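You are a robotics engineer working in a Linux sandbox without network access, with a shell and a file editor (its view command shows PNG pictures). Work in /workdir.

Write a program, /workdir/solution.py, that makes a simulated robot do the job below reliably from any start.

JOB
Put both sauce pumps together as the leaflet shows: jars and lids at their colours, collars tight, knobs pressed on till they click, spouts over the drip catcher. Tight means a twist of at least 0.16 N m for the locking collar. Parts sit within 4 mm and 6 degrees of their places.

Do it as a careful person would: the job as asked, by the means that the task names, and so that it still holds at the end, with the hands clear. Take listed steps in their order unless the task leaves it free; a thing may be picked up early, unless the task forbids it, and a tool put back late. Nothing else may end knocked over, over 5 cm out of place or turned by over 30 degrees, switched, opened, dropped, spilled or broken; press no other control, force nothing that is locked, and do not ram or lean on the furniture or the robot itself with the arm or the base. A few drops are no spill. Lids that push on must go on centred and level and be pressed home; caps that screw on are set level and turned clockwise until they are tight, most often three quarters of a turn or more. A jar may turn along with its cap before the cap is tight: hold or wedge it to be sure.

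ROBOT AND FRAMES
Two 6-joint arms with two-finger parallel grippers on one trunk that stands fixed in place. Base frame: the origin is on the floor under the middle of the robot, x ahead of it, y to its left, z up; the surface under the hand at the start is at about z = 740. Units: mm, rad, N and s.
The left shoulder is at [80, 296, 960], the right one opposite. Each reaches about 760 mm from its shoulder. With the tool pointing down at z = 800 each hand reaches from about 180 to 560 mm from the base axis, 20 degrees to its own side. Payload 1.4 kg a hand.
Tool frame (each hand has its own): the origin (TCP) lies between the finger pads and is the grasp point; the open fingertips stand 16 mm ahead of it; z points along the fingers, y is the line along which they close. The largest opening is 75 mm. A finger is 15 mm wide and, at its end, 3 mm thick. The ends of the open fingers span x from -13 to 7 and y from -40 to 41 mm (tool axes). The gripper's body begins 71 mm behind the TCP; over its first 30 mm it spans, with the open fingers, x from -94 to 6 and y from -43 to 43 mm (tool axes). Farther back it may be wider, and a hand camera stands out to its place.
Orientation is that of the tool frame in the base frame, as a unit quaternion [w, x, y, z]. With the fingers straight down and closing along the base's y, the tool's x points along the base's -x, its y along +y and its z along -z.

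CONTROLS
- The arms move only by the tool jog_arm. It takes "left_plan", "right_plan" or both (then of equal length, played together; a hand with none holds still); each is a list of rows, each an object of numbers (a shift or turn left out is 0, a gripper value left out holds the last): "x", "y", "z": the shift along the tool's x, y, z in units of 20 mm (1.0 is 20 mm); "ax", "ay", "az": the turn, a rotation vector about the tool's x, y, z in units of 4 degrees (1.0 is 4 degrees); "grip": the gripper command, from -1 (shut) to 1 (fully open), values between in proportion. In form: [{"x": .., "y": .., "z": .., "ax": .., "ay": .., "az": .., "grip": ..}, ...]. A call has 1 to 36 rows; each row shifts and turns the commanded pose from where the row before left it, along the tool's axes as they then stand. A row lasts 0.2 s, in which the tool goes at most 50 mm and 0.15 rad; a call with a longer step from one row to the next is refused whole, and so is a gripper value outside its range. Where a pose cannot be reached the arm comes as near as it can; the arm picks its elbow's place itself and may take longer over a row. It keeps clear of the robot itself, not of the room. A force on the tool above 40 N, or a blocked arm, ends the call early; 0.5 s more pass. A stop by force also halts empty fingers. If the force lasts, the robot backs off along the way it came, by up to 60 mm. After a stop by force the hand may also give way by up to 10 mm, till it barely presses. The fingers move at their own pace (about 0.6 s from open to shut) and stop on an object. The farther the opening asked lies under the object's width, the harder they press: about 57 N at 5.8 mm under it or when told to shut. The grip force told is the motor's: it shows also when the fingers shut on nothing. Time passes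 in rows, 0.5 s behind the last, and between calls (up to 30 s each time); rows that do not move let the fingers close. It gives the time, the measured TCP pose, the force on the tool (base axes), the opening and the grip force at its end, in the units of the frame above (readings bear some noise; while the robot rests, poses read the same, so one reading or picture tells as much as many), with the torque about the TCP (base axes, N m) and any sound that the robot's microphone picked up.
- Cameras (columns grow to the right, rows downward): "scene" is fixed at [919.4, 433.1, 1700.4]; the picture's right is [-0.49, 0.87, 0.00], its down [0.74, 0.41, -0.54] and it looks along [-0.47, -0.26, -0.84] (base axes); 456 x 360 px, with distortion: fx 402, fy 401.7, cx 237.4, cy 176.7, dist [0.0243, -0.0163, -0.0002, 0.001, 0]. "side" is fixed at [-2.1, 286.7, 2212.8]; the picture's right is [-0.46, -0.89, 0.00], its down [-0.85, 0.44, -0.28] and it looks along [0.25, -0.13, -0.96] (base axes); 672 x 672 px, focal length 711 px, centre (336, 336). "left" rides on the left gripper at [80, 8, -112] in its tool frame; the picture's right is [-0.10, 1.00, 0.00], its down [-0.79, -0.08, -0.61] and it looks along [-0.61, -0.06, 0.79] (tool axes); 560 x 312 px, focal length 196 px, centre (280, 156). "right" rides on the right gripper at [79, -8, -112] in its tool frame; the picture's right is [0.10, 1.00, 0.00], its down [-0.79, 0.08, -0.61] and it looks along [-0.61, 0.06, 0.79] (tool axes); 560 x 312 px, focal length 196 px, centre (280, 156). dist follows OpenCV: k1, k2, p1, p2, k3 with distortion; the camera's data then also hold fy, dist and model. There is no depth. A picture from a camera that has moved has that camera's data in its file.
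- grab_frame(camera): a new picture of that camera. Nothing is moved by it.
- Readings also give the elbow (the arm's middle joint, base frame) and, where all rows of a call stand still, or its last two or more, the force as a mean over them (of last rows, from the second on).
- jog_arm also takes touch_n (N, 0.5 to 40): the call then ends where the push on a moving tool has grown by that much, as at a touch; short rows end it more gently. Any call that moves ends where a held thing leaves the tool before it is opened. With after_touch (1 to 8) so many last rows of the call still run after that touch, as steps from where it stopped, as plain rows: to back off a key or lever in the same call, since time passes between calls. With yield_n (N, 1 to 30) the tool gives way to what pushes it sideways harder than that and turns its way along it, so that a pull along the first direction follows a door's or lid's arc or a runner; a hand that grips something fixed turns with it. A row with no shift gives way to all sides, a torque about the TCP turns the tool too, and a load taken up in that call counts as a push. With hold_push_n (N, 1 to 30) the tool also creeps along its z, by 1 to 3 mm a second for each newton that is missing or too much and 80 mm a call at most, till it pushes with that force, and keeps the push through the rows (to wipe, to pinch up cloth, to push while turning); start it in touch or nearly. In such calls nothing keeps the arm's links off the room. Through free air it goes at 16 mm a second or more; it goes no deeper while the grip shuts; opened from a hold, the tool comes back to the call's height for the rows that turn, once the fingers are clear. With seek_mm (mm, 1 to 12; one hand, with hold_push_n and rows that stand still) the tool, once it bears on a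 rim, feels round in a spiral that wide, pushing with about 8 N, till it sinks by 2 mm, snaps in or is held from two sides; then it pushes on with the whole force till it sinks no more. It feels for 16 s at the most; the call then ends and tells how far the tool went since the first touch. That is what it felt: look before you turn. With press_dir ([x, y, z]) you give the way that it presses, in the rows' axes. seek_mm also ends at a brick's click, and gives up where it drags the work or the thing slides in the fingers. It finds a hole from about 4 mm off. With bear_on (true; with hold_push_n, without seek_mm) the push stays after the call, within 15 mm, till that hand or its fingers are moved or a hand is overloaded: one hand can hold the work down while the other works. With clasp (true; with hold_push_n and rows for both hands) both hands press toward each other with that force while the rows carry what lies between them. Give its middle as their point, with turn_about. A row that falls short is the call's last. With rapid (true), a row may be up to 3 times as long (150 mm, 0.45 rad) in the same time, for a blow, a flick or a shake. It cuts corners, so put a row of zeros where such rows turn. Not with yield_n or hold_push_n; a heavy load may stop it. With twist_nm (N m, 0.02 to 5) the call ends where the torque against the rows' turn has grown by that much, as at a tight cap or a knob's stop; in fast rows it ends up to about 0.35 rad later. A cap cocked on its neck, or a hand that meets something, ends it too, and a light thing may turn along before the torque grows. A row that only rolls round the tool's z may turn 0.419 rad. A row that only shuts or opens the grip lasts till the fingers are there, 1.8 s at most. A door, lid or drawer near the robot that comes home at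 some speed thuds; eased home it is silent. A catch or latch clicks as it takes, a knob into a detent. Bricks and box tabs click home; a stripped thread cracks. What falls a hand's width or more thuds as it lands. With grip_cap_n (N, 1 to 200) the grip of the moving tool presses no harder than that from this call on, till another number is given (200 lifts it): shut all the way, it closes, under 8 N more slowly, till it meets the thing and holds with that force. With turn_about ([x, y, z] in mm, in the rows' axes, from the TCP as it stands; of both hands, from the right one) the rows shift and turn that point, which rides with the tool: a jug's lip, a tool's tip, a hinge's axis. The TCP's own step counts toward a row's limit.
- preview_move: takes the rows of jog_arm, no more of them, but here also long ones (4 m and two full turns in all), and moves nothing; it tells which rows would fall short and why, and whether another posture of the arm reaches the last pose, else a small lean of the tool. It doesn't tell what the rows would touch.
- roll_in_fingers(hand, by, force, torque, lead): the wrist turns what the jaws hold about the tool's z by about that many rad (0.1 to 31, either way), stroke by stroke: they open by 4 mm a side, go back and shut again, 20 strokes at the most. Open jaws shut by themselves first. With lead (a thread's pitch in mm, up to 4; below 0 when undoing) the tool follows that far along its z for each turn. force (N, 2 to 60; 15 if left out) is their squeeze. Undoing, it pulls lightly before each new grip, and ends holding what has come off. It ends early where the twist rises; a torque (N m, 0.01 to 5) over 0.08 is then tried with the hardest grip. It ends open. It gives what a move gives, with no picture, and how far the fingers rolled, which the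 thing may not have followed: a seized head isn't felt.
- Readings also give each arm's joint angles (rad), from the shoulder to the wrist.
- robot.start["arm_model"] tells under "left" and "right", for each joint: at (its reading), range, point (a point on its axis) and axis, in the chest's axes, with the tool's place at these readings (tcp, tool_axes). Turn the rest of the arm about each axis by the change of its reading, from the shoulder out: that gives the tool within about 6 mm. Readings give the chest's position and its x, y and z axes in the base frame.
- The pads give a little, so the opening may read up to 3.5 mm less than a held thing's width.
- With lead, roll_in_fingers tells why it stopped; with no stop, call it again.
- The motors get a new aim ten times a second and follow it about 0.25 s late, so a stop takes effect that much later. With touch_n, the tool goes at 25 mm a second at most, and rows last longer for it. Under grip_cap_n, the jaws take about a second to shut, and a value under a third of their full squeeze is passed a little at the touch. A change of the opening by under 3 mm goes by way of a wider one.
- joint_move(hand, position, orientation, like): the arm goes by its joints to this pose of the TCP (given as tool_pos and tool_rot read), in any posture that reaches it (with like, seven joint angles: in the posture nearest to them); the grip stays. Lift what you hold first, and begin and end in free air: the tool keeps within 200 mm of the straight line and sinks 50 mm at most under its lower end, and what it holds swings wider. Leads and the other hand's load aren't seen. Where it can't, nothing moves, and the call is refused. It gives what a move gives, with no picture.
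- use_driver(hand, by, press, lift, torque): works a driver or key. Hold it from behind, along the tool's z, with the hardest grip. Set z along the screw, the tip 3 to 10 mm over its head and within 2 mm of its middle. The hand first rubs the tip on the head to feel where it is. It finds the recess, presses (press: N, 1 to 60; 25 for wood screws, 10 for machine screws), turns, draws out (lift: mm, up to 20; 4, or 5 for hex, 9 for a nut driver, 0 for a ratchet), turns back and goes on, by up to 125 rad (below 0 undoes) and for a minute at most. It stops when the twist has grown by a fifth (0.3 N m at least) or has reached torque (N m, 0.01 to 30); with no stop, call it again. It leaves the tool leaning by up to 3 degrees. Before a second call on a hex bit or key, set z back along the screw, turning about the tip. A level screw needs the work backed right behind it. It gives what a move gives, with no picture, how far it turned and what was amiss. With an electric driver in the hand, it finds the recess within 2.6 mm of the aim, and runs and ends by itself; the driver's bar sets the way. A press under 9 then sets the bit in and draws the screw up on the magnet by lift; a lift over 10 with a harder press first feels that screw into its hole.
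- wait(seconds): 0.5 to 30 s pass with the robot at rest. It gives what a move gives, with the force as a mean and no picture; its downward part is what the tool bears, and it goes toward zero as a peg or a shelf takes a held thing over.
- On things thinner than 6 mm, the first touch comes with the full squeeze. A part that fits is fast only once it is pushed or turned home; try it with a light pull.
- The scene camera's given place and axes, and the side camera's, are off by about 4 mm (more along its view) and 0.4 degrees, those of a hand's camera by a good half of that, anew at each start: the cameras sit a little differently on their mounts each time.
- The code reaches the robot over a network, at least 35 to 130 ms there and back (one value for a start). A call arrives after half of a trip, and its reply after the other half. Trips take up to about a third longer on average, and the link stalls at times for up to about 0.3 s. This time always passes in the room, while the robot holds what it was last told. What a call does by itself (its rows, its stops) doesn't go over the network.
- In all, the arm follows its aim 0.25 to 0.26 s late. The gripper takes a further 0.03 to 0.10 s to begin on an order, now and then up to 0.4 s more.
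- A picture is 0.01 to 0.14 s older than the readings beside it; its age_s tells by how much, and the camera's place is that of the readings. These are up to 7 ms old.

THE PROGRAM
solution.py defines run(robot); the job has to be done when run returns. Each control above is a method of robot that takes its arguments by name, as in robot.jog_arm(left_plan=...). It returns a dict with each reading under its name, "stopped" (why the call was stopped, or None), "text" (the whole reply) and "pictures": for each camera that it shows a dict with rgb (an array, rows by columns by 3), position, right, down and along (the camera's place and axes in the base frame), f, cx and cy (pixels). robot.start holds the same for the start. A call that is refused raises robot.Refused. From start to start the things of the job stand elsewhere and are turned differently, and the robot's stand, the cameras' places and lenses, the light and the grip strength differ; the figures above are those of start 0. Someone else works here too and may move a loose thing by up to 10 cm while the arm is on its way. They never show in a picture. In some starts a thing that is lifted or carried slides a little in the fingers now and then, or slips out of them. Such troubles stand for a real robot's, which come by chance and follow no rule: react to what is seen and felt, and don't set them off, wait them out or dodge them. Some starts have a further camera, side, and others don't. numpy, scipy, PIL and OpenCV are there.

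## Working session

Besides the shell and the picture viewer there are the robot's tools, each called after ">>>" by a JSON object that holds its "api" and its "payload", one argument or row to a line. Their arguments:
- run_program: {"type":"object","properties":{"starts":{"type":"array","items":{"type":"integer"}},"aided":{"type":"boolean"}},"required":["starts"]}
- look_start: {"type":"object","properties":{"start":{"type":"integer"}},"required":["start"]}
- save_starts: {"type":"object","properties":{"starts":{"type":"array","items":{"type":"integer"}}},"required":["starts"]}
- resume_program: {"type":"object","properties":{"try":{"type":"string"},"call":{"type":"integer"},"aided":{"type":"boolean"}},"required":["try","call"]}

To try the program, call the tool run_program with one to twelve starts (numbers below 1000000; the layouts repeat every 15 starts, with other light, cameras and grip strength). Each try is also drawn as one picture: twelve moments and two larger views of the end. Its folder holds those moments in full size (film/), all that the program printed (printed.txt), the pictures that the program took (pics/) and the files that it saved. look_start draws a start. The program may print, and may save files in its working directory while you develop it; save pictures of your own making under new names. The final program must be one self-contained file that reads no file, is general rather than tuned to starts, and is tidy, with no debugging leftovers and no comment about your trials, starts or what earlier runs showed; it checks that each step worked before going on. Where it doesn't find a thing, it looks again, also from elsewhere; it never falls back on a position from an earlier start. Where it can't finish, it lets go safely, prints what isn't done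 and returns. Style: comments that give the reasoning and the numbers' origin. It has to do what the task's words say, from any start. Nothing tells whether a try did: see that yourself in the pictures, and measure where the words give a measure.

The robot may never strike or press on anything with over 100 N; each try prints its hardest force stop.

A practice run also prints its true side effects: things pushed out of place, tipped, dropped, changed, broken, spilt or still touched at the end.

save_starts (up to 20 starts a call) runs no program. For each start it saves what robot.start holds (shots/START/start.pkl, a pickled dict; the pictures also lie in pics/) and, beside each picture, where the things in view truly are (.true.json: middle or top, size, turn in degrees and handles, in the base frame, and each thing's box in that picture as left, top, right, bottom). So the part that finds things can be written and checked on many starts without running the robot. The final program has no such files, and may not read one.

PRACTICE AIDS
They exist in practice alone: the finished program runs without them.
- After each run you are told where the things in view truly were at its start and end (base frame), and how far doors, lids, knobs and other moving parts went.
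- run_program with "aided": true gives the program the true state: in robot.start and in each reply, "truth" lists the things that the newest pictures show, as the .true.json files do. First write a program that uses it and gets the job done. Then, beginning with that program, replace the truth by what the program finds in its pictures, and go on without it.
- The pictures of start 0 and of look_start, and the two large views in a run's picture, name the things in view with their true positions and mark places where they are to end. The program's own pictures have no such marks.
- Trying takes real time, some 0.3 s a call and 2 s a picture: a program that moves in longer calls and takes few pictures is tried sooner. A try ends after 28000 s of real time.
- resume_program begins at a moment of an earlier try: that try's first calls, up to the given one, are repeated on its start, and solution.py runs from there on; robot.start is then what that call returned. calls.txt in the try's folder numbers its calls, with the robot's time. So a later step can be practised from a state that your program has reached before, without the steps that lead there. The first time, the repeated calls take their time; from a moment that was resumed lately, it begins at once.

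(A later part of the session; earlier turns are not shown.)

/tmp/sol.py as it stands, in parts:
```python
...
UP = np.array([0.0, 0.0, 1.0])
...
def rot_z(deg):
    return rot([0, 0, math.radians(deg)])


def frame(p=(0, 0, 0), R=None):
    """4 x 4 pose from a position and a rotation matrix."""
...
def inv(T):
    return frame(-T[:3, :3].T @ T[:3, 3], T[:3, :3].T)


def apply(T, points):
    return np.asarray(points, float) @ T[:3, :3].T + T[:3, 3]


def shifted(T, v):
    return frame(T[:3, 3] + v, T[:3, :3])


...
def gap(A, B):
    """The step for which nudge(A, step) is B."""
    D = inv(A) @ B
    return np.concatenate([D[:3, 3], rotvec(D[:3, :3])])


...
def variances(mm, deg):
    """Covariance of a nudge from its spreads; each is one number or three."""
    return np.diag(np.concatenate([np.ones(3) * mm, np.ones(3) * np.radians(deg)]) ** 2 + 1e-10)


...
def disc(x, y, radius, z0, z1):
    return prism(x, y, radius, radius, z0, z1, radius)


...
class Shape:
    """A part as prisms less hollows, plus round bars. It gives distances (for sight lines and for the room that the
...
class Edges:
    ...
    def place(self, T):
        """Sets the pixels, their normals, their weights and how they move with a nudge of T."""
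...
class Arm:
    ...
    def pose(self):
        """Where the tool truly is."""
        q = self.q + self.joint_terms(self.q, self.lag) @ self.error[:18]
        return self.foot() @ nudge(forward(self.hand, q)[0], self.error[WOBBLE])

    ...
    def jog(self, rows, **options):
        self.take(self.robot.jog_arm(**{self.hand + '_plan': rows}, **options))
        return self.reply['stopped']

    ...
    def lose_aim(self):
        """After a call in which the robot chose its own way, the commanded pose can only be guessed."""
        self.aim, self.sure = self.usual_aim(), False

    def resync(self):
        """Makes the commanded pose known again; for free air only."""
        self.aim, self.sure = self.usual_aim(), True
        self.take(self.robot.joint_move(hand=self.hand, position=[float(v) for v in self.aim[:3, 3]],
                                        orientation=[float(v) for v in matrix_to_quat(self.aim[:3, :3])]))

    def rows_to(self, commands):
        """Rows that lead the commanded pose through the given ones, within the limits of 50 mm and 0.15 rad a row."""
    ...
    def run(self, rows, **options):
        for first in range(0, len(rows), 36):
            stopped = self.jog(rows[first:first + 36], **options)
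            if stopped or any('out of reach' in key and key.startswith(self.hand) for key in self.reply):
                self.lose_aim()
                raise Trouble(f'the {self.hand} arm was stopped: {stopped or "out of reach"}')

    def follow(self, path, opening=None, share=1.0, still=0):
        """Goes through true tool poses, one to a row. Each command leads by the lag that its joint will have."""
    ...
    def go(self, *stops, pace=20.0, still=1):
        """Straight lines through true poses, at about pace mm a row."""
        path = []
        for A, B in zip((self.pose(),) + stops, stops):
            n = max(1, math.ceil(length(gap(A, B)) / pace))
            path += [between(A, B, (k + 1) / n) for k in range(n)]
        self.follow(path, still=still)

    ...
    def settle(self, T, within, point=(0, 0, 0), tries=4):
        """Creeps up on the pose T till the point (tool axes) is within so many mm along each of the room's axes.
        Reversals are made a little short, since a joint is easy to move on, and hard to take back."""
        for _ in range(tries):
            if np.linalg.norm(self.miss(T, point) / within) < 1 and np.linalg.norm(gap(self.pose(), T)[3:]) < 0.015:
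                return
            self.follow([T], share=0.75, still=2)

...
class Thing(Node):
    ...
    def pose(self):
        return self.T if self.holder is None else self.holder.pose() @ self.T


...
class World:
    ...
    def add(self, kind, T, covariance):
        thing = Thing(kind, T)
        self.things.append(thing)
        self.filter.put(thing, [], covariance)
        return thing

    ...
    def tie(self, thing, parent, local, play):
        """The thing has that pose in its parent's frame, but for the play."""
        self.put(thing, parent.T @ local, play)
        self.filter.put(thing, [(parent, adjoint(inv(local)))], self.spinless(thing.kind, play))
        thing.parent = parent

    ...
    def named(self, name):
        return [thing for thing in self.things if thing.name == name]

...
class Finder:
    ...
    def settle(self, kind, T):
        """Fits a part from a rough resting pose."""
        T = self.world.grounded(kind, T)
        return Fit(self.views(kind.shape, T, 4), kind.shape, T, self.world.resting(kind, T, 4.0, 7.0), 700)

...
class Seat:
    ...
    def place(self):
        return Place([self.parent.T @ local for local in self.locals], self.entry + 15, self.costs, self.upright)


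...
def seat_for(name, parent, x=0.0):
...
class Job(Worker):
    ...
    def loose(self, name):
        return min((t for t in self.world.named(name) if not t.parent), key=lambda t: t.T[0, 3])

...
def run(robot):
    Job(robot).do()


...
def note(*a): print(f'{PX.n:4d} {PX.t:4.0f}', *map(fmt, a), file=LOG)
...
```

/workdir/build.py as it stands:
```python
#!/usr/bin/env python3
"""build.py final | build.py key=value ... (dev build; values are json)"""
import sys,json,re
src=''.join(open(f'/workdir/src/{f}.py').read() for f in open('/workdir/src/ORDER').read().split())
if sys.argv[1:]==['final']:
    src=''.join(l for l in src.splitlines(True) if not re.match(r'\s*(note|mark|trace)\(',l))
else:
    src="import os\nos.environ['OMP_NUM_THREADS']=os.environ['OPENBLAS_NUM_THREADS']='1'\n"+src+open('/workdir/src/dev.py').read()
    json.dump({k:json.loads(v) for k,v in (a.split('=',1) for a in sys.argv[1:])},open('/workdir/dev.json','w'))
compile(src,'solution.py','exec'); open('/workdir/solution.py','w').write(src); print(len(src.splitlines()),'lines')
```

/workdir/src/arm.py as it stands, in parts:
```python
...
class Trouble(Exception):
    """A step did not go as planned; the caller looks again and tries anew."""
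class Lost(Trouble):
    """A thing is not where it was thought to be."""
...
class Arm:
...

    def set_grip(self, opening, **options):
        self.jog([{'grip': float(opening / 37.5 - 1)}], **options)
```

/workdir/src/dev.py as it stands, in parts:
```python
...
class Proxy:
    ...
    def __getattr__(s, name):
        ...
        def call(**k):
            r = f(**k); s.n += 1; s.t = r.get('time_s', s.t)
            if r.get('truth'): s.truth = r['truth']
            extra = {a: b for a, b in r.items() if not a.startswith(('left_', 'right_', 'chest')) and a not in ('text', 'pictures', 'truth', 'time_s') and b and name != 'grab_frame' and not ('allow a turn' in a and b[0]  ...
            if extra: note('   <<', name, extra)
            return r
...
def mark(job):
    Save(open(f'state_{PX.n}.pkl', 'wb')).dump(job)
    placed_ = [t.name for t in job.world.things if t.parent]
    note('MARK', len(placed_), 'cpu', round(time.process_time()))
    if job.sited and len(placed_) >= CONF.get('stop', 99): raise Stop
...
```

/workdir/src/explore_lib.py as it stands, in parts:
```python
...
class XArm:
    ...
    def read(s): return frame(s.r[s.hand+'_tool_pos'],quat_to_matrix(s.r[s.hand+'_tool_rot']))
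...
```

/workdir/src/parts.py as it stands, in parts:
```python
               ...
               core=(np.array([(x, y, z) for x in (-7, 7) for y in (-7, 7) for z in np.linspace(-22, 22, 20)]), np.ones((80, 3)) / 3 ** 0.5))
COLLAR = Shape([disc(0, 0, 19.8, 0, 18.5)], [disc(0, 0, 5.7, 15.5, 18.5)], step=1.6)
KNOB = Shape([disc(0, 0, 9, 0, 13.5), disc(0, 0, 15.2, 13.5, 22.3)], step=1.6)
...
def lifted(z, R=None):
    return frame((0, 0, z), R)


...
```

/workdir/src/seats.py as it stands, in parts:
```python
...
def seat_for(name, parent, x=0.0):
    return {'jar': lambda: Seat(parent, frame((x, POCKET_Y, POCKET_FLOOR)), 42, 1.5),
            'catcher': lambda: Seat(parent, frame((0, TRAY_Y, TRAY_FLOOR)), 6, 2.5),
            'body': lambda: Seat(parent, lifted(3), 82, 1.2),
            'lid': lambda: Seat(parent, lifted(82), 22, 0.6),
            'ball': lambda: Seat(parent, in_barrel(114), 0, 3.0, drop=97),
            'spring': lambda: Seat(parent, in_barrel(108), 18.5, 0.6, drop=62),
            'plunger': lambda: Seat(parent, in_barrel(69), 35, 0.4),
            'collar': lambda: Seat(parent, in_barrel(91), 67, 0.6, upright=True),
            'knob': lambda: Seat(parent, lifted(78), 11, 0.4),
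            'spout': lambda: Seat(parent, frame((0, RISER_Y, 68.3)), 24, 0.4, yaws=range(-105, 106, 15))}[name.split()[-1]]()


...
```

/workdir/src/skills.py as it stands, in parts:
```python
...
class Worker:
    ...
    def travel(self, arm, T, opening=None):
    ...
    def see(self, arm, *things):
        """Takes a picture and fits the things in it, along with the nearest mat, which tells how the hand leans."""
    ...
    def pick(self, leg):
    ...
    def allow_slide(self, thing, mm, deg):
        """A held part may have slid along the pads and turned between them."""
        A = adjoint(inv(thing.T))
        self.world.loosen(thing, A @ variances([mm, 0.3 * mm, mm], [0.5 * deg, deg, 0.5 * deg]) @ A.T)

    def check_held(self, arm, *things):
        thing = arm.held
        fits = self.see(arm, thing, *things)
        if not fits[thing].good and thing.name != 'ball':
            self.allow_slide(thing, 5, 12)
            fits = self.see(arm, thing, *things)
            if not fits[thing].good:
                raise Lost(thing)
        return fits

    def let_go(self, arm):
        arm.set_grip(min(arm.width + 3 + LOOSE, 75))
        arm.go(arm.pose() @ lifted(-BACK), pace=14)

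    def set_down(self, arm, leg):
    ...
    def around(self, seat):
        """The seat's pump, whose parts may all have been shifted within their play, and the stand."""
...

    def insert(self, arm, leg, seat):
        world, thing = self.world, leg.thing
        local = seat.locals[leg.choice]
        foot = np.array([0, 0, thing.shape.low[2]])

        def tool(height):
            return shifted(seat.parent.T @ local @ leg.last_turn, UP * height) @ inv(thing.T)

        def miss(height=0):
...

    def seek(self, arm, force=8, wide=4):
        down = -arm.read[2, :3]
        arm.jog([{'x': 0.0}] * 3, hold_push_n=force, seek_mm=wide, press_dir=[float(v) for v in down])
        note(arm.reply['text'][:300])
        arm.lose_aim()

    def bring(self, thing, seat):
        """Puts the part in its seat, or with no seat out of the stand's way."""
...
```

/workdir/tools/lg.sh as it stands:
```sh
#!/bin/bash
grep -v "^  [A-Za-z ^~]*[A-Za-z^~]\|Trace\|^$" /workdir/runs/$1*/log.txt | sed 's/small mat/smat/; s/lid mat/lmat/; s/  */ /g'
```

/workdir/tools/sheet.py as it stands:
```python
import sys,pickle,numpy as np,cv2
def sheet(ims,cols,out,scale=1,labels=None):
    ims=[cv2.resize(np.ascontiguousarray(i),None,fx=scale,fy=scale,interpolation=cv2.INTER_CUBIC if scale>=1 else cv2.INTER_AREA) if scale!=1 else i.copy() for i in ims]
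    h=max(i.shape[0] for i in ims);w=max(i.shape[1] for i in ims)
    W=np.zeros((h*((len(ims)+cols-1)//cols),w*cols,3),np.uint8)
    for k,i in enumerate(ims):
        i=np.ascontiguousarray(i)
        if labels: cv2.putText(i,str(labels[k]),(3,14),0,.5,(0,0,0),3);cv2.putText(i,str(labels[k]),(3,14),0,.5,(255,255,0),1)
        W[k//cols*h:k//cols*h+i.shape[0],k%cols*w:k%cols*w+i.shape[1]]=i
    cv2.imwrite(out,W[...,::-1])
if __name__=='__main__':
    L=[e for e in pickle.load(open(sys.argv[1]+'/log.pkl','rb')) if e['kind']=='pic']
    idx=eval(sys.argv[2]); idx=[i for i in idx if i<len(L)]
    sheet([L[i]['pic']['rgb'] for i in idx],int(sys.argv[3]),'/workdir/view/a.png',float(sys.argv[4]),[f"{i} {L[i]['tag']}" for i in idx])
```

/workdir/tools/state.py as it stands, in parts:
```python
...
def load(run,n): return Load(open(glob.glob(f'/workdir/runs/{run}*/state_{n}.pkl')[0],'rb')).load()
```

```bash
cd /workdir; cat > exp/capture.py <<'E'
def main(job):
    w=job.world
    body=[b for b in w.named('body') if b.parent.name=='red jar'][0]
    seat=seat_for('plunger',body); thing=job.loose('plunger')
    leg=job.planner.leg(thing,seat.place()); arm=job.pick(leg)
    local=seat.locals[leg.choice]; foot=np.zeros(3)
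    def tool(h,off=(0,0)): return shifted(seat.parent.T@local@leg.last_turn,np.array([off[0],off[1],h]))@inv(thing.T)
    def miss(h=0): return arm.miss(tool(h),apply(thing.T@inv(leg.last_turn),foot))
    def look(): job.allow_slide(thing,.3,.5); job.check_held(arm,*job.around(seat))
    job.travel(arm,tool(seat.entry+15)); look()
    note('tool axes',arm.pose()[:3,0].round(2),arm.pose()[:3,2].round(2))
    E=seat.entry; k=0
    for r in (1.0,2.0,3.0):
        for a in (0,90,180,270):
            off=r*np.array([math.cos(math.radians(a)),math.sin(math.radians(a))])
            arm.go(tool(E+12,off),pace=8,still=0); arm.go(tool(E+4,off),pace=4); look()
            arm.settle(tool(E+3,off),np.array([.6,.6,3]),apply(thing.T@inv(leg.last_turn),foot),tries=3)
            m0=miss(E)
            arm.go(tool(E-8,off),pace=3)
            m=miss(E); note('TRY',r,a,'hover',m0,'end',m,arm.force,'IN' if m[2]<-4.5 else 'BLOCKED')
            if m[2]>=-4.5:
                k+=1
                if k%3==0:
                    arm.jog([{'x':0.0}]*3,hold_push_n=4,seek_mm=10,press_dir=[float(v) for v in -arm.read[2,:3]]); arm.lose_aim()
                    note('  SEEK',miss(E),arm.force,arm.reply['stopped'])
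                else:
                    base=arm.aim.copy()
                    for amp in ((3,5,7,9) if k%3==1 else (5,8,11)):
                        n=8 if k%3==1 else 12
                        pts=[shifted(base,amp*np.array([math.cos(t),math.sin(t),0])) for t in np.arange(n)*2*math.pi/n]+[base]
                        arm.run(arm.rows_to(pts))
                        note('  WIG',amp,miss(E),arm.force)
                        if miss(E)[2]<-4.5: break
            arm.go(shifted(arm.pose(),UP*(12-miss(E)[2])),pace=6,still=0)
            if not arm.sure: arm.resync()
main(job)
E
./build.py resume='["012_start6",326]' script='"/workdir/exp/capture.py"'
```

```text
2160 lines
```

>>> {"api": "resume_program", "payload": {
  "try": "012_start6",
  "call": 326,
  "aided": true
}}

```text
start 6: the program ran to its end; ended at 602 s after 110 calls; force stops 0; side effects: pu plunger1 is still touched; picture: runs/013_start6/film.png
truly, at the start (base frame, mm): pump stand middle [402.0, 169.0, 766.0], turned -90.0 degrees; drip catcher middle [261.0, 534.0, 757.0], turned -95.0 degrees; red sauce jar middle [358.0, 491.0, 790.0], turned -95.0 degrees; pump body middle [486.0, 604.0, 800.0], turned -23.0 degrees; red jar lid middle [291.0, 371.0, 764.0], turned -95.0 degrees; valve ball middle [491.0, -247.0, 755.0], turned -66.0 degrees; pump spring middle [451.0, -105.0, 770.0], turned 59.0 degrees; pump plunger middle [500.0, -5.0, 792.0], turned -90.0 degrees; pump spout middle [561.0, -181.0, 752.0], turned -167.0 degrees; yellow sauce jar middle [365.0, 583.0, 790.0], turned -95.0 degrees; pump body middle [497.0, 485.0, 800.0], turned 167.0 degrees; yellow jar lid middle [434.0, 360.0, 764.0], turned -95.0 degrees; valve ball middle [426.0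, -11.0, 755.0], turned -84.0 degrees; pump spring middle [212.0, -165.0, 762.0], turned -80.0 degrees; pump plunger middle [500.0, -75.0, 792.0], turned -90.0 degrees; pump spout middle [406.0, -314.0, 748.0], turned -55.0 degrees
truly, at the end (base frame, mm): pump stand middle [327.0, 135.0, 766.0], turned -89.0 degrees; drip catcher middle [267.0, 133.0, 756.0], turned -89.0 degrees; red sauce jar middle [356.0, 186.0, 790.0], turned 91.0 degrees; pump body middle [355.0, 185.0, 804.0], turned -89.0 degrees; red jar lid middle [355.0, 184.0, 837.0], turned -88.0 degrees; pump plunger middle [500.0, -5.0, 792.0], turned -90.0 degrees; pump spout middle [561.0, -181.0, 752.0], turned -167.0 degrees; yellow sauce jar middle [359.0, 85.0, 790.0], turned 92.0 degrees; pump body middle [360.0, 84.0, 804.0], turned -88.0 degrees; yellow jar lid middle [359.0, 84.0, 837.0], turned -88.0 degrees; pump spring middle [380.0, 85.0, 800.0], turned -26.0 degrees; pump plunger middle [375.0, 184.0, 912.0], turned -68.0 degrees; pump spout middle [406.0, -314.0, 748.0], turned -55.0 degrees; locking collar middle [290.0, -155.0, 757.0], turned -90.0 degrees; pump knob middle [403.0, -173.0, 760.0], turned -60.0 degrees; locking collar middle [303.0, -346.0, 749.0], turned -44.0 degrees
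```

```bash
cd /workdir; tools/lg.sh 013 | grep -v "fit\|joints allow"
```

```text
 329 481 at [-0.8 -1.8 1.5]
 330 481 seen [-0. -2.7 1.5]
 333 485 settled [-0.2 0. -1. ]
 334 486 width 8.70 9.80
 336 488 in hand [0.8 0.1 0.9][-0.2 1.2 0.3]
 338 491 tool axes [-0.8 0.1 -0.5] [ 0.5 -0.1 -0.9]
 345 498 TRY 1.00 0 hover [-0.6 0.6 2.4] end [ 1.5 -0.3 -9.2] [0.9 1.3 1.1] IN
 353 507 TRY 1.00 90 hover [-0.1 1.1 3.5] end [ 2.4 0.7 -8.2] [-0.2 -1. 1.4] IN
 361 517 TRY 1.00 180 hover [-1.1 -1. 2.3] end [ 2.3 -1.5 -6.4] [-0.8 -0.3 1.2] IN
 369 525 TRY 1.00 270 hover [-1.9 -1.6 1. ] end [ 1.9 -1.8 -5.6] [-0.1 0.2 1.7] IN
 377 534 TRY 2.00 0 hover [-0.3 -1.5 1.3] end [ 1.7 -0.3 -9. ] [-0.5 0.1 1.6] IN
 385 542 TRY 2.00 90 hover [-0.3 2.1 0.8] end [ 2.2 0.7 -7.8] [0.5 0.2 0.9] IN
 393 551 TRY 2.00 180 hover [-2.5 -0.6 3.4] end [ 1.9 0.2 -7.2] [ 0.4 -1.4 1. ] IN
 401 560 TRY 2.00 270 hover [-2. -1.8 0.5] end [ 1.7 -1.7 -7.8] [0.9 0.4 0.8] IN
 409 569 TRY 3.00 0 hover [1.4 0.2 1.6] end [ 2.1 -0.5 -8.5] [-0.4 -0.4 1.2] IN
 417 578 TRY 3.00 90 hover [-0.4 2.6 2.2] end [ 2.2 1.9 -6.1] [0.7 0.6 1.2] IN
 425 586 TRY 3.00 180 hover [-2.6 0.4 4.1] end [ 0.4 -3.6 -0.7] [-1.1 0.9 5.5] BLOCKED
 426 589 WIG 3 [ 1.3 -3.8 -0.3] [-0.4 -0.5 6.1]
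 427 591 WIG 5 [ 0.5 -3.4 -12.2] [ 1.1 -0.3 -1. ]
 435 600 TRY 3.00 270 hover [ 0.3 -3.3 3.8] end [ 1.6 -2.5 -8.2] [1.3 0.1 1. ] IN
 436 602 END cpu 7 MB 83
```

```bash
cd /workdir; cat > /tmp/t.py <<'E'
import pickle,glob,numpy as np
np.set_printoptions(precision=1,suppress=True,linewidth=200)
for f in sorted(glob.glob('runs/013_start6/looks/*.pkl')):
    D=pickle.load(open(f,'rb')); out=[f[-7:-4]]
    tr={}
    for t in D['truth'] or []: tr.setdefault(t['name'],[]).append(np.array(t['middle']))
    held=[T for n,T,h,_ in D['things'] if h]
    body=[D['T']@T for n,T,h,s in D['things'] if n=='body' and s]
    if held: out+=['inhand',(D['mount']@held[0])[:3,3]]
    if held and body:
        P=D['T']@held[0]; pm=(P@[0,0,44.5,1])[:3]; bm=(body[0]@[0,0,52,1])[:3]
        tp=min(tr['pump plunger'],key=lambda p:np.linalg.norm(p-pm)); tb=min(tr['pump body'],key=lambda p:np.linalg.norm(p-bm))
        out+=['plunger err',pm-tp,'body err',bm-tb,'rel',pm-tp-bm+tb]
    print(*out)
print(D['truth'][0])
E
python3 /tmp/t.py; python3 tools/looks.py 013 "[339,341]" 2 4 [180,20,380,200]
```

```text
Traceback (most recent call last):
  File "/tmp/t.py", line 6, in <module>
    for t in D['truth'] or []: tr.setdefault(t['name'],[]).append(np.array(t['middle']))
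                                                                           ~^^^^^^^^^^
KeyError: 'middle'
```

View /workdir/view/a.png

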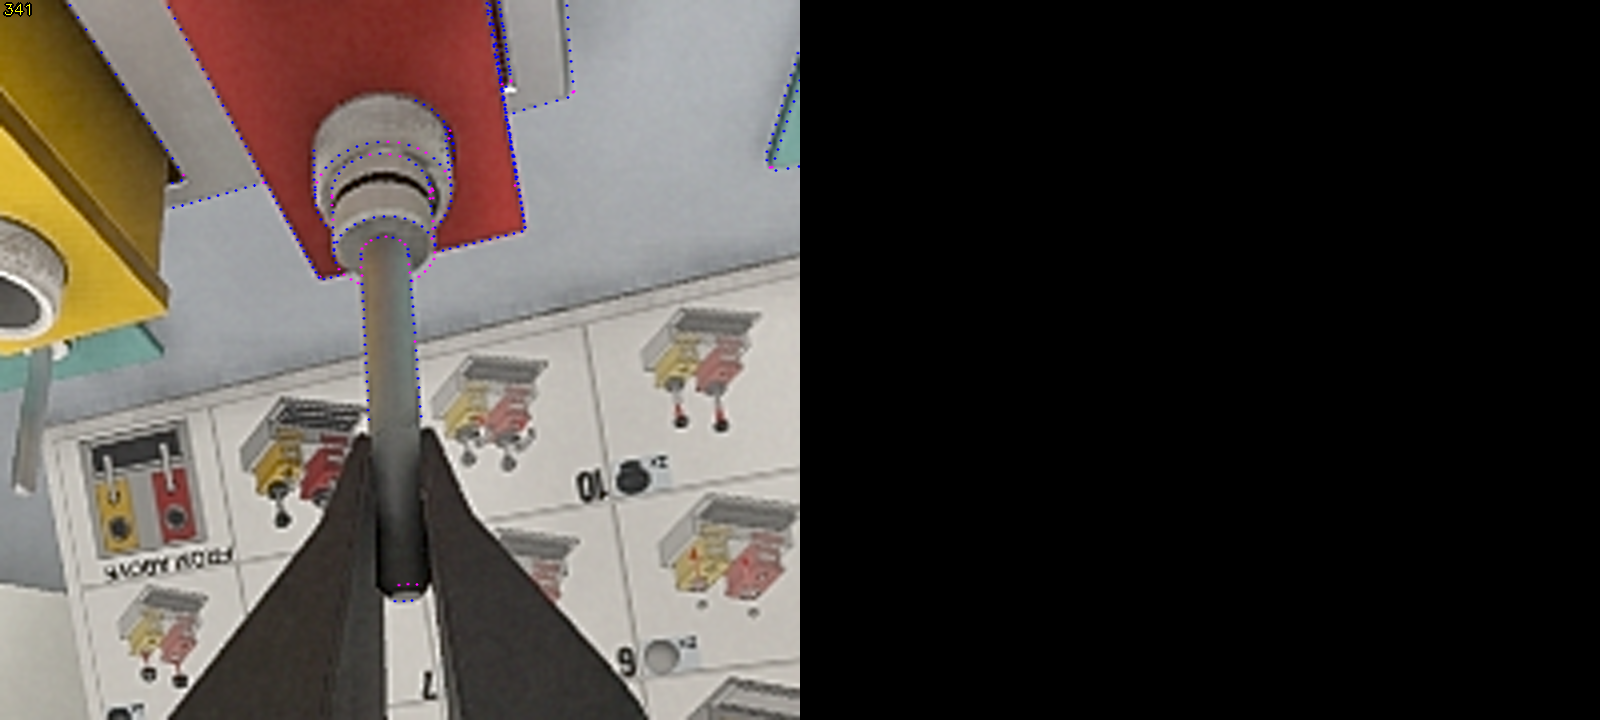

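```bash
cd /workdir; python3 -c "
import pickle
D=pickle.load(open('runs/013_start6/looks/341.pkl','rb'));print(D['truth'][:3])"; sed -i "s/tr.setdefault(t\['name'\],\[\]).append(np.array(t\['middle'\]))/tr.setdefault(t['name'],[]).append(np.array(t.get('middle',t.get('centre',t.get('top')))))/" /tmp/t.py; python3 /tmp/t.py
```

```text
[{'name': 'pump stand', 'centre': [327.0, 135.0, 766.0], 'size': [190.0, 187.0, 52.0], 'yaw': -89.0, 'tilt': 0, 'foot_top_z': [740.0, 792.0]}, {'name': 'drip catcher', 'centre': [267.0, 133.0, 756.0], 'size': [160.0, 50.0, 18.0], 'yaw': -89.0, 'tilt': 0, 'foot_top_z': [747.0, 765.0]}, {'name': 'red sauce jar', 'centre': [357.0, 186.0, 790.0], 'size': [54.0, 104.0, 85.0], 'yaw': 91.0, 'tilt': 0, 'foot_top_z': [748.0, 833.0]}]
328
330
336 inhand [34.7 -0.5 67.1]
338 inhand [34.6 -0.4 67. ] plunger err [-7.  -1.3 -0.2] body err [-8.7 -0.6 -0.6] rel [ 1.7 -0.8  0.4]
341 inhand [34.  -0.4 67.2] plunger err [-6.9 -1.9 -1. ] body err [-9.1 -1.3 -0.5] rel [ 2.2 -0.7 -0.5]
349 inhand [34.  -0.4 67.2] plunger err [-8.3 -2.7 -0.5] body err [-9.6 -1.5 -0.5] rel [ 1.3 -1.2  0.1]
357 inhand [33.9 -0.4 67.2] plunger err [-8.  -1.9 -0.3] body err [-9.7 -1.  -0.6] rel [ 1.7 -0.9  0.3]
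365 inhand [33.9 -0.4 67.3] plunger err [-7.2 -1.4 -0.5] body err [-9.7 -1.4 -0.6] rel [ 2.5 -0.   0.1]
373 inhand [34.5 -0.5 67. ] plunger err [-7.9 -2.  -1.2] body err [-10.2  -1.6  -0.6] rel [ 2.3 -0.3 -0.6]
381 inhand [34.2 -0.5 67.1] plunger err [-8.2 -2.1 -0.5] body err [-10.3  -1.5  -0.5] rel [ 2.1 -0.6  0.1]
389 inhand [34.3 -0.5 67.2] plunger err [-8.3 -2.2 -0.4] body err [-10.9  -1.7  -0.5] rel [ 2.6 -0.4  0.2]
397 inhand [34.3 -0.4 67.2] plunger err [-8.3 -1.9 -0.4] body err [-10.5  -0.9  -0.5] rel [ 2.1 -1.   0.1]
405 inhand [34.4 -0.5 67.2] plunger err [-7.6 -1.1 -0.7] body err [-10.4  -1.2  -0.5] rel [ 2.8  0.1 -0.3]
413 inhand [34.4 -0.5 67.2] plunger err [-7.9 -1.9 -1.4] body err [-10.5  -1.5  -0.5] rel [ 2.6 -0.4 -0.9]
421 inhand [34.2 -0.5 67.3] plunger err [-7.6 -2.  -1.1] body err [-11.7  -1.8  -0.5] rel [ 4.1 -0.2 -0.7]
431 inhand [34.3 -0.5 67.4] plunger err [-7.7 -2.1 -0.9] body err [-10.4  -1.4  -0.5] rel [ 2.7 -0.6 -0.4]
{'name': 'pump stand', 'centre': [327.0, 135.0, 766.0], 'size': [190.0, 187.0, 52.0], 'yaw': -89.0, 'tilt': 0, 'foot_top_z': [740.0, 792.0]}
```

```bash
cd /workdir; python3 - <<'E'
import pickle,glob
S={}
for f in glob.glob('runs/01[23]_start6/looks/*.pkl'):
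    for t in pickle.load(open(f,'rb'))['truth'] or []:
        S.setdefault(t['name'],set()).add((tuple(t['size']),t['foot_top_z'][1]-t['foot_top_z'][0] if t['tilt']<2 else None, tuple(k for k in t if k not in('name','centre','size','yaw','tilt','foot_top_z'))))
for k,v in S.items(): print(k,v)
E
cat start0/pics/000_scene.json | head -c 600; ls shots/0/pics; python3 -c "
import json;d=json.load(open('shots/0/pics/000_scene.true.json'));print(str(d)[:700])"
```

```text
pump stand {((190.0, 187.0, 52.0), 52.0, ())}
drip catcher {((160.0, 50.0, 18.0), 18.0, ())}
red sauce jar {((54.0, 104.0, 85.0), 85.0, ())}
pump body {((46.0, 96.0, 104.0), 104.0, ())}
red jar lid {((56.0, 106.0, 9.0), 9.0, ())}
valve ball {((14.0, 14.0, 14.0), None, ())}
pump spring {((21.0, 21.0, 45.0), 45.0, ()), ((21.0, 21.0, 45.0), None, ())}
pump plunger {((21.0, 21.0, 89.0), 89.0, ()), ((21.0, 21.0, 89.0), None, ()), ((21.0, 21.0, 89.0), 90.0, ())}
pump spout {((18.0, 80.0, 68.0), None, ())}
yellow sauce jar {((54.0, 104.0, 85.0), 85.0, ())}
yellow jar lid {((56.0, 106.0, 9.0), 9.0, ())}
locking collar {((41.0, 41.0, 19.0), 19.0, ())}
pump knob {((31.0, 31.0, 25.0), 25.0, ())}
{"position": [919.4, 433.1, 1700.4], "right": [-0.4865, 0.8737, 0.0], "down": [0.7362, 0.4099, -0.5386], "along": [-0.4705, -0.262, -0.8426], "f": 402.0, "cx": 237.4, "cy": 176.7, "fy": 401.7, "dist": [0.0243, -0.0163, -0.0002, 0.001, 0], "model": "radial", "age_s": 0.092}000_left.json
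000_left.png
000_left.true.json
000_right.json
000_right.png
000_right.true.json
000_scene.json
000_scene.png
000_scene.true.json
000_side.json
000_side.png
000_side.true.json
{'time_s': 0.0, 'things': [{'name': 'pump stand', 'centre': [486.0, 165.0, 766.0], 'size': [190.0, 187.0, 52.0], 'yaw': -90.0, 'tilt': 0, 'foot_top_z': [740.0, 792.0], 'box': [179, 168, 276, 253]}, {'name': 'drip catcher', 'centre': [278.0, 525.0, 756.0], 'size': [160.0, 50.0, 18.0], 'yaw': 87.0, 'tilt': 12, 'foot_top_z': [740.0, 772.0], 'box': [353, 185, 418, 225]}, {'name': 'red sauce jar', 'centre': [419.0, 478.0, 790.0], 'size': [54.0, 104.0, 85.0], 'yaw': -86.0, 'tilt': 0, 'foot_top_z': [748.0, 833.0], 'box': [333, 205, 373, 261]}, {'name': 'pump body', 'centre': [596.0, 551.0, 799.0], 'size': [46.0, 96.0, 104.0], 'yaw': -44.0, 'tilt': 8, 'foot_top_z': [740.0, 857.0], 'box': [336, 291, 
```

```bash
cd /workdir; python3 - <<'E'
s=open('src/skills.py').read()
old=s[s.index("    def check_held"):s.index("    def let_go")]
new='''    def check_held(self, arm, *things):
        thing = arm.held
        fits = self.see(arm, thing, *things)
        if not fits[thing].good and fits[thing].count > 25:
            self.allow_slide(thing, 5, 12)
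            fits = self.see(arm, thing, *things)
            if not fits[thing].good:
                raise Lost(thing)
        return fits

'''
s=s.replace(old,new)
old=s[s.index("    def insert"):s.index("    def seek")]
new='''    def enter(self, arm, leg, seat):
        """Leads the held part down into its seat."""
        thing, local = leg.thing, seat.locals[leg.choice]

        def tool(height):
            return shifted(seat.parent.T @ local @ leg.last_turn, UP * height) @ inv(thing.T)

        def foot():
            return apply(thing.T @ inv(leg.last_turn), UP * thing.shape.low[2])

        def miss(height=0):
            return arm.miss(tool(height), foot())

        def look():
            self.allow_slide(thing, 0.4, 0.7)
            self.check_held(arm, *self.around(seat))

        def sink(height, pace):
            arm.go(tool(height), pace=pace)
            note('sank', height, miss(height), arm.force)
            for wide in (4, 6, 9, 0):
                if miss(max(height, -1))[2] < 5:
                    return True
                if wide:
                    arm.circle(wide)
                    note('circled', miss(height), arm.force)
            return False

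        self.travel(arm, tool(seat.entry + 15))
        look()
        for _ in range(6):
            arm.go(tool(seat.entry + 5), pace=5)
            look()
            arm.settle(tool(seat.entry + 4), np.array([0.9, 0.9, 4]) * max(1, seat.play / 1.2), foot(), 3)
            note('over', miss(seat.entry))
            if sink(max(seat.entry - 9, -4), 3) and (seat.entry < 9 or sink(-4, 7)):
                return
            arm.go(tool(seat.entry + 15), pace=8, still=0)
        raise Trouble(f'the {thing.name} would not go in')

    def insert(self, arm, leg, seat):
        world, thing, local = self.world, leg.thing, seat.locals[leg.choice]
        self.enter(arm, leg, seat)
        world.tie(thing, seat.parent, lifted(-seat.drop) @ local, variances([seat.play, seat.play, 3.0], 1.5))
        self.let_go(arm)
        fit = self.see(arm, *self.around(seat)).get(thing)
        note('sits', fit and fit.score, gap(seat.parent.T @ local, thing.T))

'''
s=s.replace(old,new)
open('src/skills.py','w').write(s)
s=open('src/arm.py').read()
s=s.replace('''    def set_grip(''','''    def circle(self, radius):
        """Leads the command round a level circle and back; the soft arm follows it by a few millimetres."""
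        middle = self.aim
        self.run(self.rows_to([shifted(middle, radius * rot_z(a)[:, 0]) for a in range(0, 405, 45)] + [middle] * 2))

    def set_grip(''')
open('src/arm.py','w').write(s)
s=open('src/dev.py').read()
s=s.replace("not ('allow a turn' in a and b[0] - b[1] > 3.9)","'allow a turn' not in a")
open('src/dev.py','w').write(s)
s=open('src/parts.py').read()
s=s.replace("COLLAR = Shape([disc(0, 0, 19.8, 0, 18.5)], [disc(0, 0, 5.7, 15.5, 18.5)], step=1.6)","COLLAR = Shape([disc(0, 0, 19.9, 0, 18.7)], [disc(0, 0, 5.7, 15.5, 18.7)], step=1.6)")
open('src/parts.py','w').write(s)
E
cat > exp/collar1.py <<'E'
def main(job):
    w=job.world
    bodies=sorted(w.named('body'),key=lambda b:b.parent.name)
    job.bring(job.loose('plunger'),seat_for('plunger',bodies[1])); mark(job)
    seat=seat_for('collar',bodies[0]); thing=job.loose('collar')
    while True:
        leg=job.planner.leg(thing,seat.place()); note('LEG',leg.hand,leg.final,leg.cost)
        arm=job.pick(leg)
        if leg.final: break
        job.set_down(arm,leg)
    job.leg,job.seat=leg,seat; mark(job)
    try: job.enter(arm,leg,seat)
    except Trouble as t: note(t)
    mark(job)
    job.see(arm,thing,*job.around(seat)); note('collar on body',(inv(bodies[0].T)@thing.pose())[:3,3],arm.q)
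main(job)
E
./build.py resume='["012_start6",344]' script='"/workdir/exp/collar1.py"'
```

```text
2174 lines
```

>>> {"api": "resume_program", "payload": {
  "try": "012_start6",
  "call": 344,
  "aided": true
}}

```text
start 6: the program ran to its end; ended at 667 s after 91 calls; force stops 0; side effects: pu collar0 is still touched; picture: runs/014_start6/film.png
truly, at the start (base frame, mm): pump stand middle [402.0, 169.0, 766.0], turned -90.0 degrees; drip catcher middle [261.0, 534.0, 757.0], turned -95.0 degrees; red sauce jar middle [358.0, 491.0, 790.0], turned -95.0 degrees; pump body middle [486.0, 604.0, 800.0], turned -23.0 degrees; red jar lid middle [291.0, 371.0, 764.0], turned -95.0 degrees; valve ball middle [491.0, -247.0, 755.0], turned -66.0 degrees; pump spring middle [451.0, -105.0, 770.0], turned 59.0 degrees; pump plunger middle [500.0, -5.0, 792.0], turned -90.0 degrees; pump spout middle [561.0, -181.0, 752.0], turned -167.0 degrees; yellow sauce jar middle [365.0, 583.0, 790.0], turned -95.0 degrees; pump body middle [497.0, 485.0, 800.0], turned 167.0 degrees; yellow jar lid middle [434.0, 360.0, 764.0], turned -95.0 degrees; valve ball middle [426.0, -11.0, 755.0], turned -84.0 degrees; pump spring middle [212.0, -165.0, 762.0], turned -80.0 degrees; pump plunger middle [500.0, -75.0, 792.0], turned -90.0 degrees; pump spout middle [406.0, -314.0, 748.0], turned -55.0 degrees
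truly, at the end (base frame, mm): pump stand middle [327.0, 135.0, 766.0], turned -89.0 degrees; drip catcher middle [267.0, 133.0, 756.0], turned -89.0 degrees; red sauce jar middle [357.0, 185.0, 790.0], turned 91.0 degrees; pump body middle [356.0, 184.0, 878.0], turned -89.0 degrees; red jar lid middle [357.0, 185.0, 838.0], turned -89.0 degrees; pump spring middle [377.0, 184.0, 874.0], turned 91.0 degrees; pump plunger middle [379.0, 84.0, 867.0], turned 132.0 degrees; pump spout middle [561.0, -181.0, 752.0], turned -166.0 degrees; yellow sauce jar middle [359.0, 85.0, 790.0], turned 91.0 degrees; pump body middle [359.0, 84.0, 804.0], turned -89.0 degrees; yellow jar lid middle [359.0, 84.0, 837.0], turned -88.0 degrees; pump plunger middle [376.0, 181.0, 941.0], turned -70.0 degrees; pump spout middle [406.0, -314.0, 748.0], turned -55.0 degrees; locking collar middle [376.0, 182.0, 931.0], turned 158.0 degrees; pump knob middle [403.0, -173.0, 760.0], turned -60.0 degrees; locking collar middle [303.0, -346.0, 749.0], turned -44.0 degrees
```

```bash
cd /workdir; tools/lg.sh 014 | grep -v "fit"; ls runs/014_start6/looks | tr '\n' ' '
```

```text
 344 493 LEG plunger left True 0.40 9.80
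 347 504 at [-1.2 -1.1 0.4]
 348 504 seen [-0.3 -3.4 0.3]
 351 508 settled [-0.9 -0.2 -0.9]
 352 509 width 8.70 9.80
 354 510 in hand [-1.9 0. 0.9][-0.2 1.1 0.2]
 362 525 over [0.1 0.6 4.1]
 363 527 sank 26 [ 0.6 -0.2 0.1] [-0.7 0.5 0.9]
 364 528 sank -4 [ 0.4 -0.9 4.5] [1.5 0.7 3.8]
 367 531 sits 0.50 [0.1 0.1 0.1][-0. -0.2 0. ]
 367 531 MARK 13 cpu 6
 367 531 LEG left True 0.53
 370 542 at [0.8 0.6 2.3]
 371 542 seen [ 1.4 -1.8 1.9]
 372 544 settled [ 0. 0.1 -0. ]
 373 545 width 39.10 39.60
 375 547 in hand [ 1.4 0.1 -0.6][-0.3 -2.3 0. ]
 375 547 MARK 13 cpu 7
 382 561 over [0. 0.7 4.6]
 383 563 sank 58 [-0.2 0.4 0. ] [0.3 0.3 0.9]
 384 565 sank -4 [ 1.7 -1.8 9.3] [ 0.7 -0.3 8. ]
 385 568 circled [ 1.8 -2.2 9.1] [0.1 1.2 8.1]
 386 571 circled [ 2.2 -2.2 9.1] [ 1. -0.2 9.4]
 387 574 circled [ 2.5 -2.1 9.2] [0.5 1.4 9.5]
 392 580 over [0.6 0.4 3.2]
 393 582 sank 58 [ 1.2 -0. -3.5] [ 0.2 0.3 -0.5]
 394 584 sank -4 [ 0.7 -1.8 9.3] [ 1.3 -0.4 10. ]
 395 587 circled [ 1. -2. 9.2] [0. 1.3 7.9]
 396 590 circled [ 1.5 -1.8 9.1] [0.5 1.1 8.4]
 397 593 circled [ 1.2 -3.1 8.9] [1.1 1. 9.3]
 401 598 over [0.4 0.4 1.2]
 402 600 sank 58 [ 0. -0.4 -2.6] [ 0.3 1. -1.1]
 403 602 sank -4 [ 0.4 -0.4 9.2] [1. 0.1 9.6]
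 404 605 circled [ 0.6 -0.7 8.9] [-0.2 0.7 7.8]
 405 608 circled [ 1.5 -1.5 8.9] [0.6 1.2 8.5]
 406 610 circled [ 1.5 -1.4 9. ] [1.4 0.4 7.9]
 410 616 over [ 0.1 -0.4 3.7]
 411 617 sank 58 [ 0.4 0.4 -2.3] [-0.2 -0.7 -1.3]
 412 620 sank -4 [ 0.4 -0.7 9.1] [0.9 0.7 9.2]
 413 623 circled [ 0.7 -1.5 8.8] [0.8 1. 7.4]
 414 626 circled [ 1.2 -1.7 8.9] [1.3 0.9 8.3]
 415 628 circled [ 1.4 -2.8 8.8] [1.1 1.2 9.5]
 419 634 over [ 0.2 -0.4 3.5]
 420 635 sank 58 [ 0.1 0.5 -1.7] [ 0.8 -0.2 -0.4]
 421 638 sank -4 [ 0.2 -0.5 8.8] [1.2 0.4 9.7]
 422 641 circled [ 0.4 -1.5 8.7] [-0.3 0.6 8. ]
 423 643 circled [ 0.8 -2. 8.8] [1.8 0.9 8.4]
 424 646 circled [ 0.9 -2.3 8.9] [1.9 0.7 8.6]
 428 651 over [-0.2 -0.5 1.9]
 429 653 sank 58 [-0.2 -0. -2.4] [ 0.6 -0.7 0. ]
 430 656 sank -4 [ 0.1 -0.3 8.3] [0.9 0.2 8. ]
 431 658 circled [ 0.3 -0.1 8.1] [1.2 1.5 7.9]
 432 661 circled [ 0.7 -0.3 8.2] [1.5 0.7 9. ]
 433 664 circled [ 0.8 -0.3 8.4] [1.8 0.4 9.2]
 434 666 the collar would not go in
 434 666 MARK 13 cpu 10
 435 666 collar on body [ 2. 18.4 168.8] [0.3 0.2 1.7][68.8 94.5 97.7]
 435 666 END cpu 10 MB 83
346.pkl 348.pkl 354.pkl 357.pkl 359.pkl 367.pkl 369.pkl 371.pkl 375.pkl 378.pkl 380.pkl 390.pkl 400.pkl 409.pkl 418.pkl 427.pkl 435.pkl 
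```

```bash
cd /workdir; sed -i "s/in_barrel(91), 67, 0.6/in_barrel(96), 62, 0.6/" src/seats.py; cat > exp/collar2.py <<'E'
def main(job):
    w=job.world; arm=w.arms['left']; leg=job.leg; thing=leg.thing; body=job.seat.parent
    seat=seat_for('collar',body)
    job.enter(arm,leg,seat)
    grip=thing.T.copy()
    def tq(): return np.array(arm.reply['left_torque'])
    def truth(n): 
        return [(t['centre'],t['yaw']) for t in PX.truth if t['name']==n]
    total=0
    w.tie(thing,body,seat.locals[0],variances([.6,.6,2],1))
    for stroke in range(4):
        start=arm.pose()
        axis=frame(apply(start@grip,[0,0,0]))
        def at(a): return axis@frame(R=rot_z(-a))@inv(axis)@start
        a=0; q50=arm.q[5]
        while a<135:
            a+=15
            arm.follow([shifted(at(a-7.5),-UP*2),shifted(at(a),-UP*2)],still=1)
            note('turn',total+a,'err',gap(at(a),arm.pose()),'Tz',round(tq()[2],3),'lag5',round(arm.lag[5]*1000),'F',arm.force,'w',arm.width,'z',round(arm.pose()[2,3],1))
            if tq()[2]>0.3 or abs(arm.lag[5])>0.12: break
        total+=a
        arm.go(arm.pose(),still=1)
        arm.set_grip(52)
        job.see(arm,*job.around(seat)); note('collar on body',(inv(body.T)@thing.pose())[:3,3],truth('locking collar'),truth('pump stand'))
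        if a<135: break
        arm.follow([at(b) for b in np.arange(a-7.5,-1,-7.5)],still=1)
        job.see(arm,*job.around(seat))
        goal=frame(thing.T[:3,3],(start@grip)[:3,:3])@inv(grip)
        note('regrip',arm.miss(goal)); arm.settle(goal,np.array([1.5,1.5,1.5]))
        arm.set_grip(0); job.grip=grip; mark(job)
main(job)
E
./build.py resume='["014_start6",375]' script='"/workdir/exp/collar2.py"'
```

```text
2174 lines
```

>>> {"api": "resume_program", "payload": {
  "try": "014_start6",
  "call": 375,
  "aided": true
}}

```text
start 6: the program ran to its end; ended at 653 s after 75 calls; force stops 0; side effects: pu collar0 is still touched; picture: runs/015_start6/film.png
truly, at the start (base frame, mm): pump stand middle [402.0, 169.0, 766.0], turned -90.0 degrees; drip catcher middle [261.0, 534.0, 757.0], turned -95.0 degrees; red sauce jar middle [358.0, 491.0, 790.0], turned -95.0 degrees; pump body middle [486.0, 604.0, 800.0], turned -23.0 degrees; red jar lid middle [291.0, 371.0, 764.0], turned -95.0 degrees; valve ball middle [491.0, -247.0, 755.0], turned -66.0 degrees; pump spring middle [451.0, -105.0, 770.0], turned 59.0 degrees; pump plunger middle [500.0, -5.0, 792.0], turned -90.0 degrees; pump spout middle [561.0, -181.0, 752.0], turned -167.0 degrees; yellow sauce jar middle [365.0, 583.0, 790.0], turned -95.0 degrees; pump body middle [497.0, 485.0, 800.0], turned 167.0 degrees; yellow jar lid middle [434.0, 360.0, 764.0], turned -95.0 degrees; valve ball middle [426.0, -11.0, 755.0], turned -84.0 degrees; pump spring middle [212.0, -165.0, 762.0], turned -80.0 degrees; pump plunger middle [500.0, -75.0, 792.0], turned -90.0 degrees; pump spout middle [406.0, -314.0, 748.0], turned -55.0 degrees
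truly, at the end (base frame, mm): pump stand middle [327.0, 135.0, 766.0], turned -89.0 degrees; drip catcher middle [267.0, 133.0, 756.0], turned -89.0 degrees; red sauce jar middle [357.0, 186.0, 790.0], turned 90.0 degrees; pump body middle [356.0, 186.0, 804.0], turned -90.0 degrees; red jar lid middle [356.0, 186.0, 837.0], turned -91.0 degrees; pump plunger middle [379.0, 84.0, 867.0], turned 132.0 degrees; pump spout middle [561.0, -181.0, 752.0], turned -166.0 degrees; yellow sauce jar middle [359.0, 85.0, 790.0], turned 91.0 degrees; pump body middle [359.0, 84.0, 804.0], turned -89.0 degrees; yellow jar lid middle [359.0, 84.0, 837.0], turned -88.0 degrees; pump plunger middle [375.0, 186.0, 868.0], turned -70.0 degrees; pump spout middle [406.0, -314.0, 748.0], turned -55.0 degrees; locking collar middle [376.0, 186.0, 855.0], turned -20.0 degrees; pump knob middle [403.0, -173.0, 760.0], turned -60.0 degrees; locking collar middle [303.0, -346.0, 749.0], turned -44.0 degrees; pump knob middle [358.0, -247.0, 760.0], turned 46.0 degrees
```

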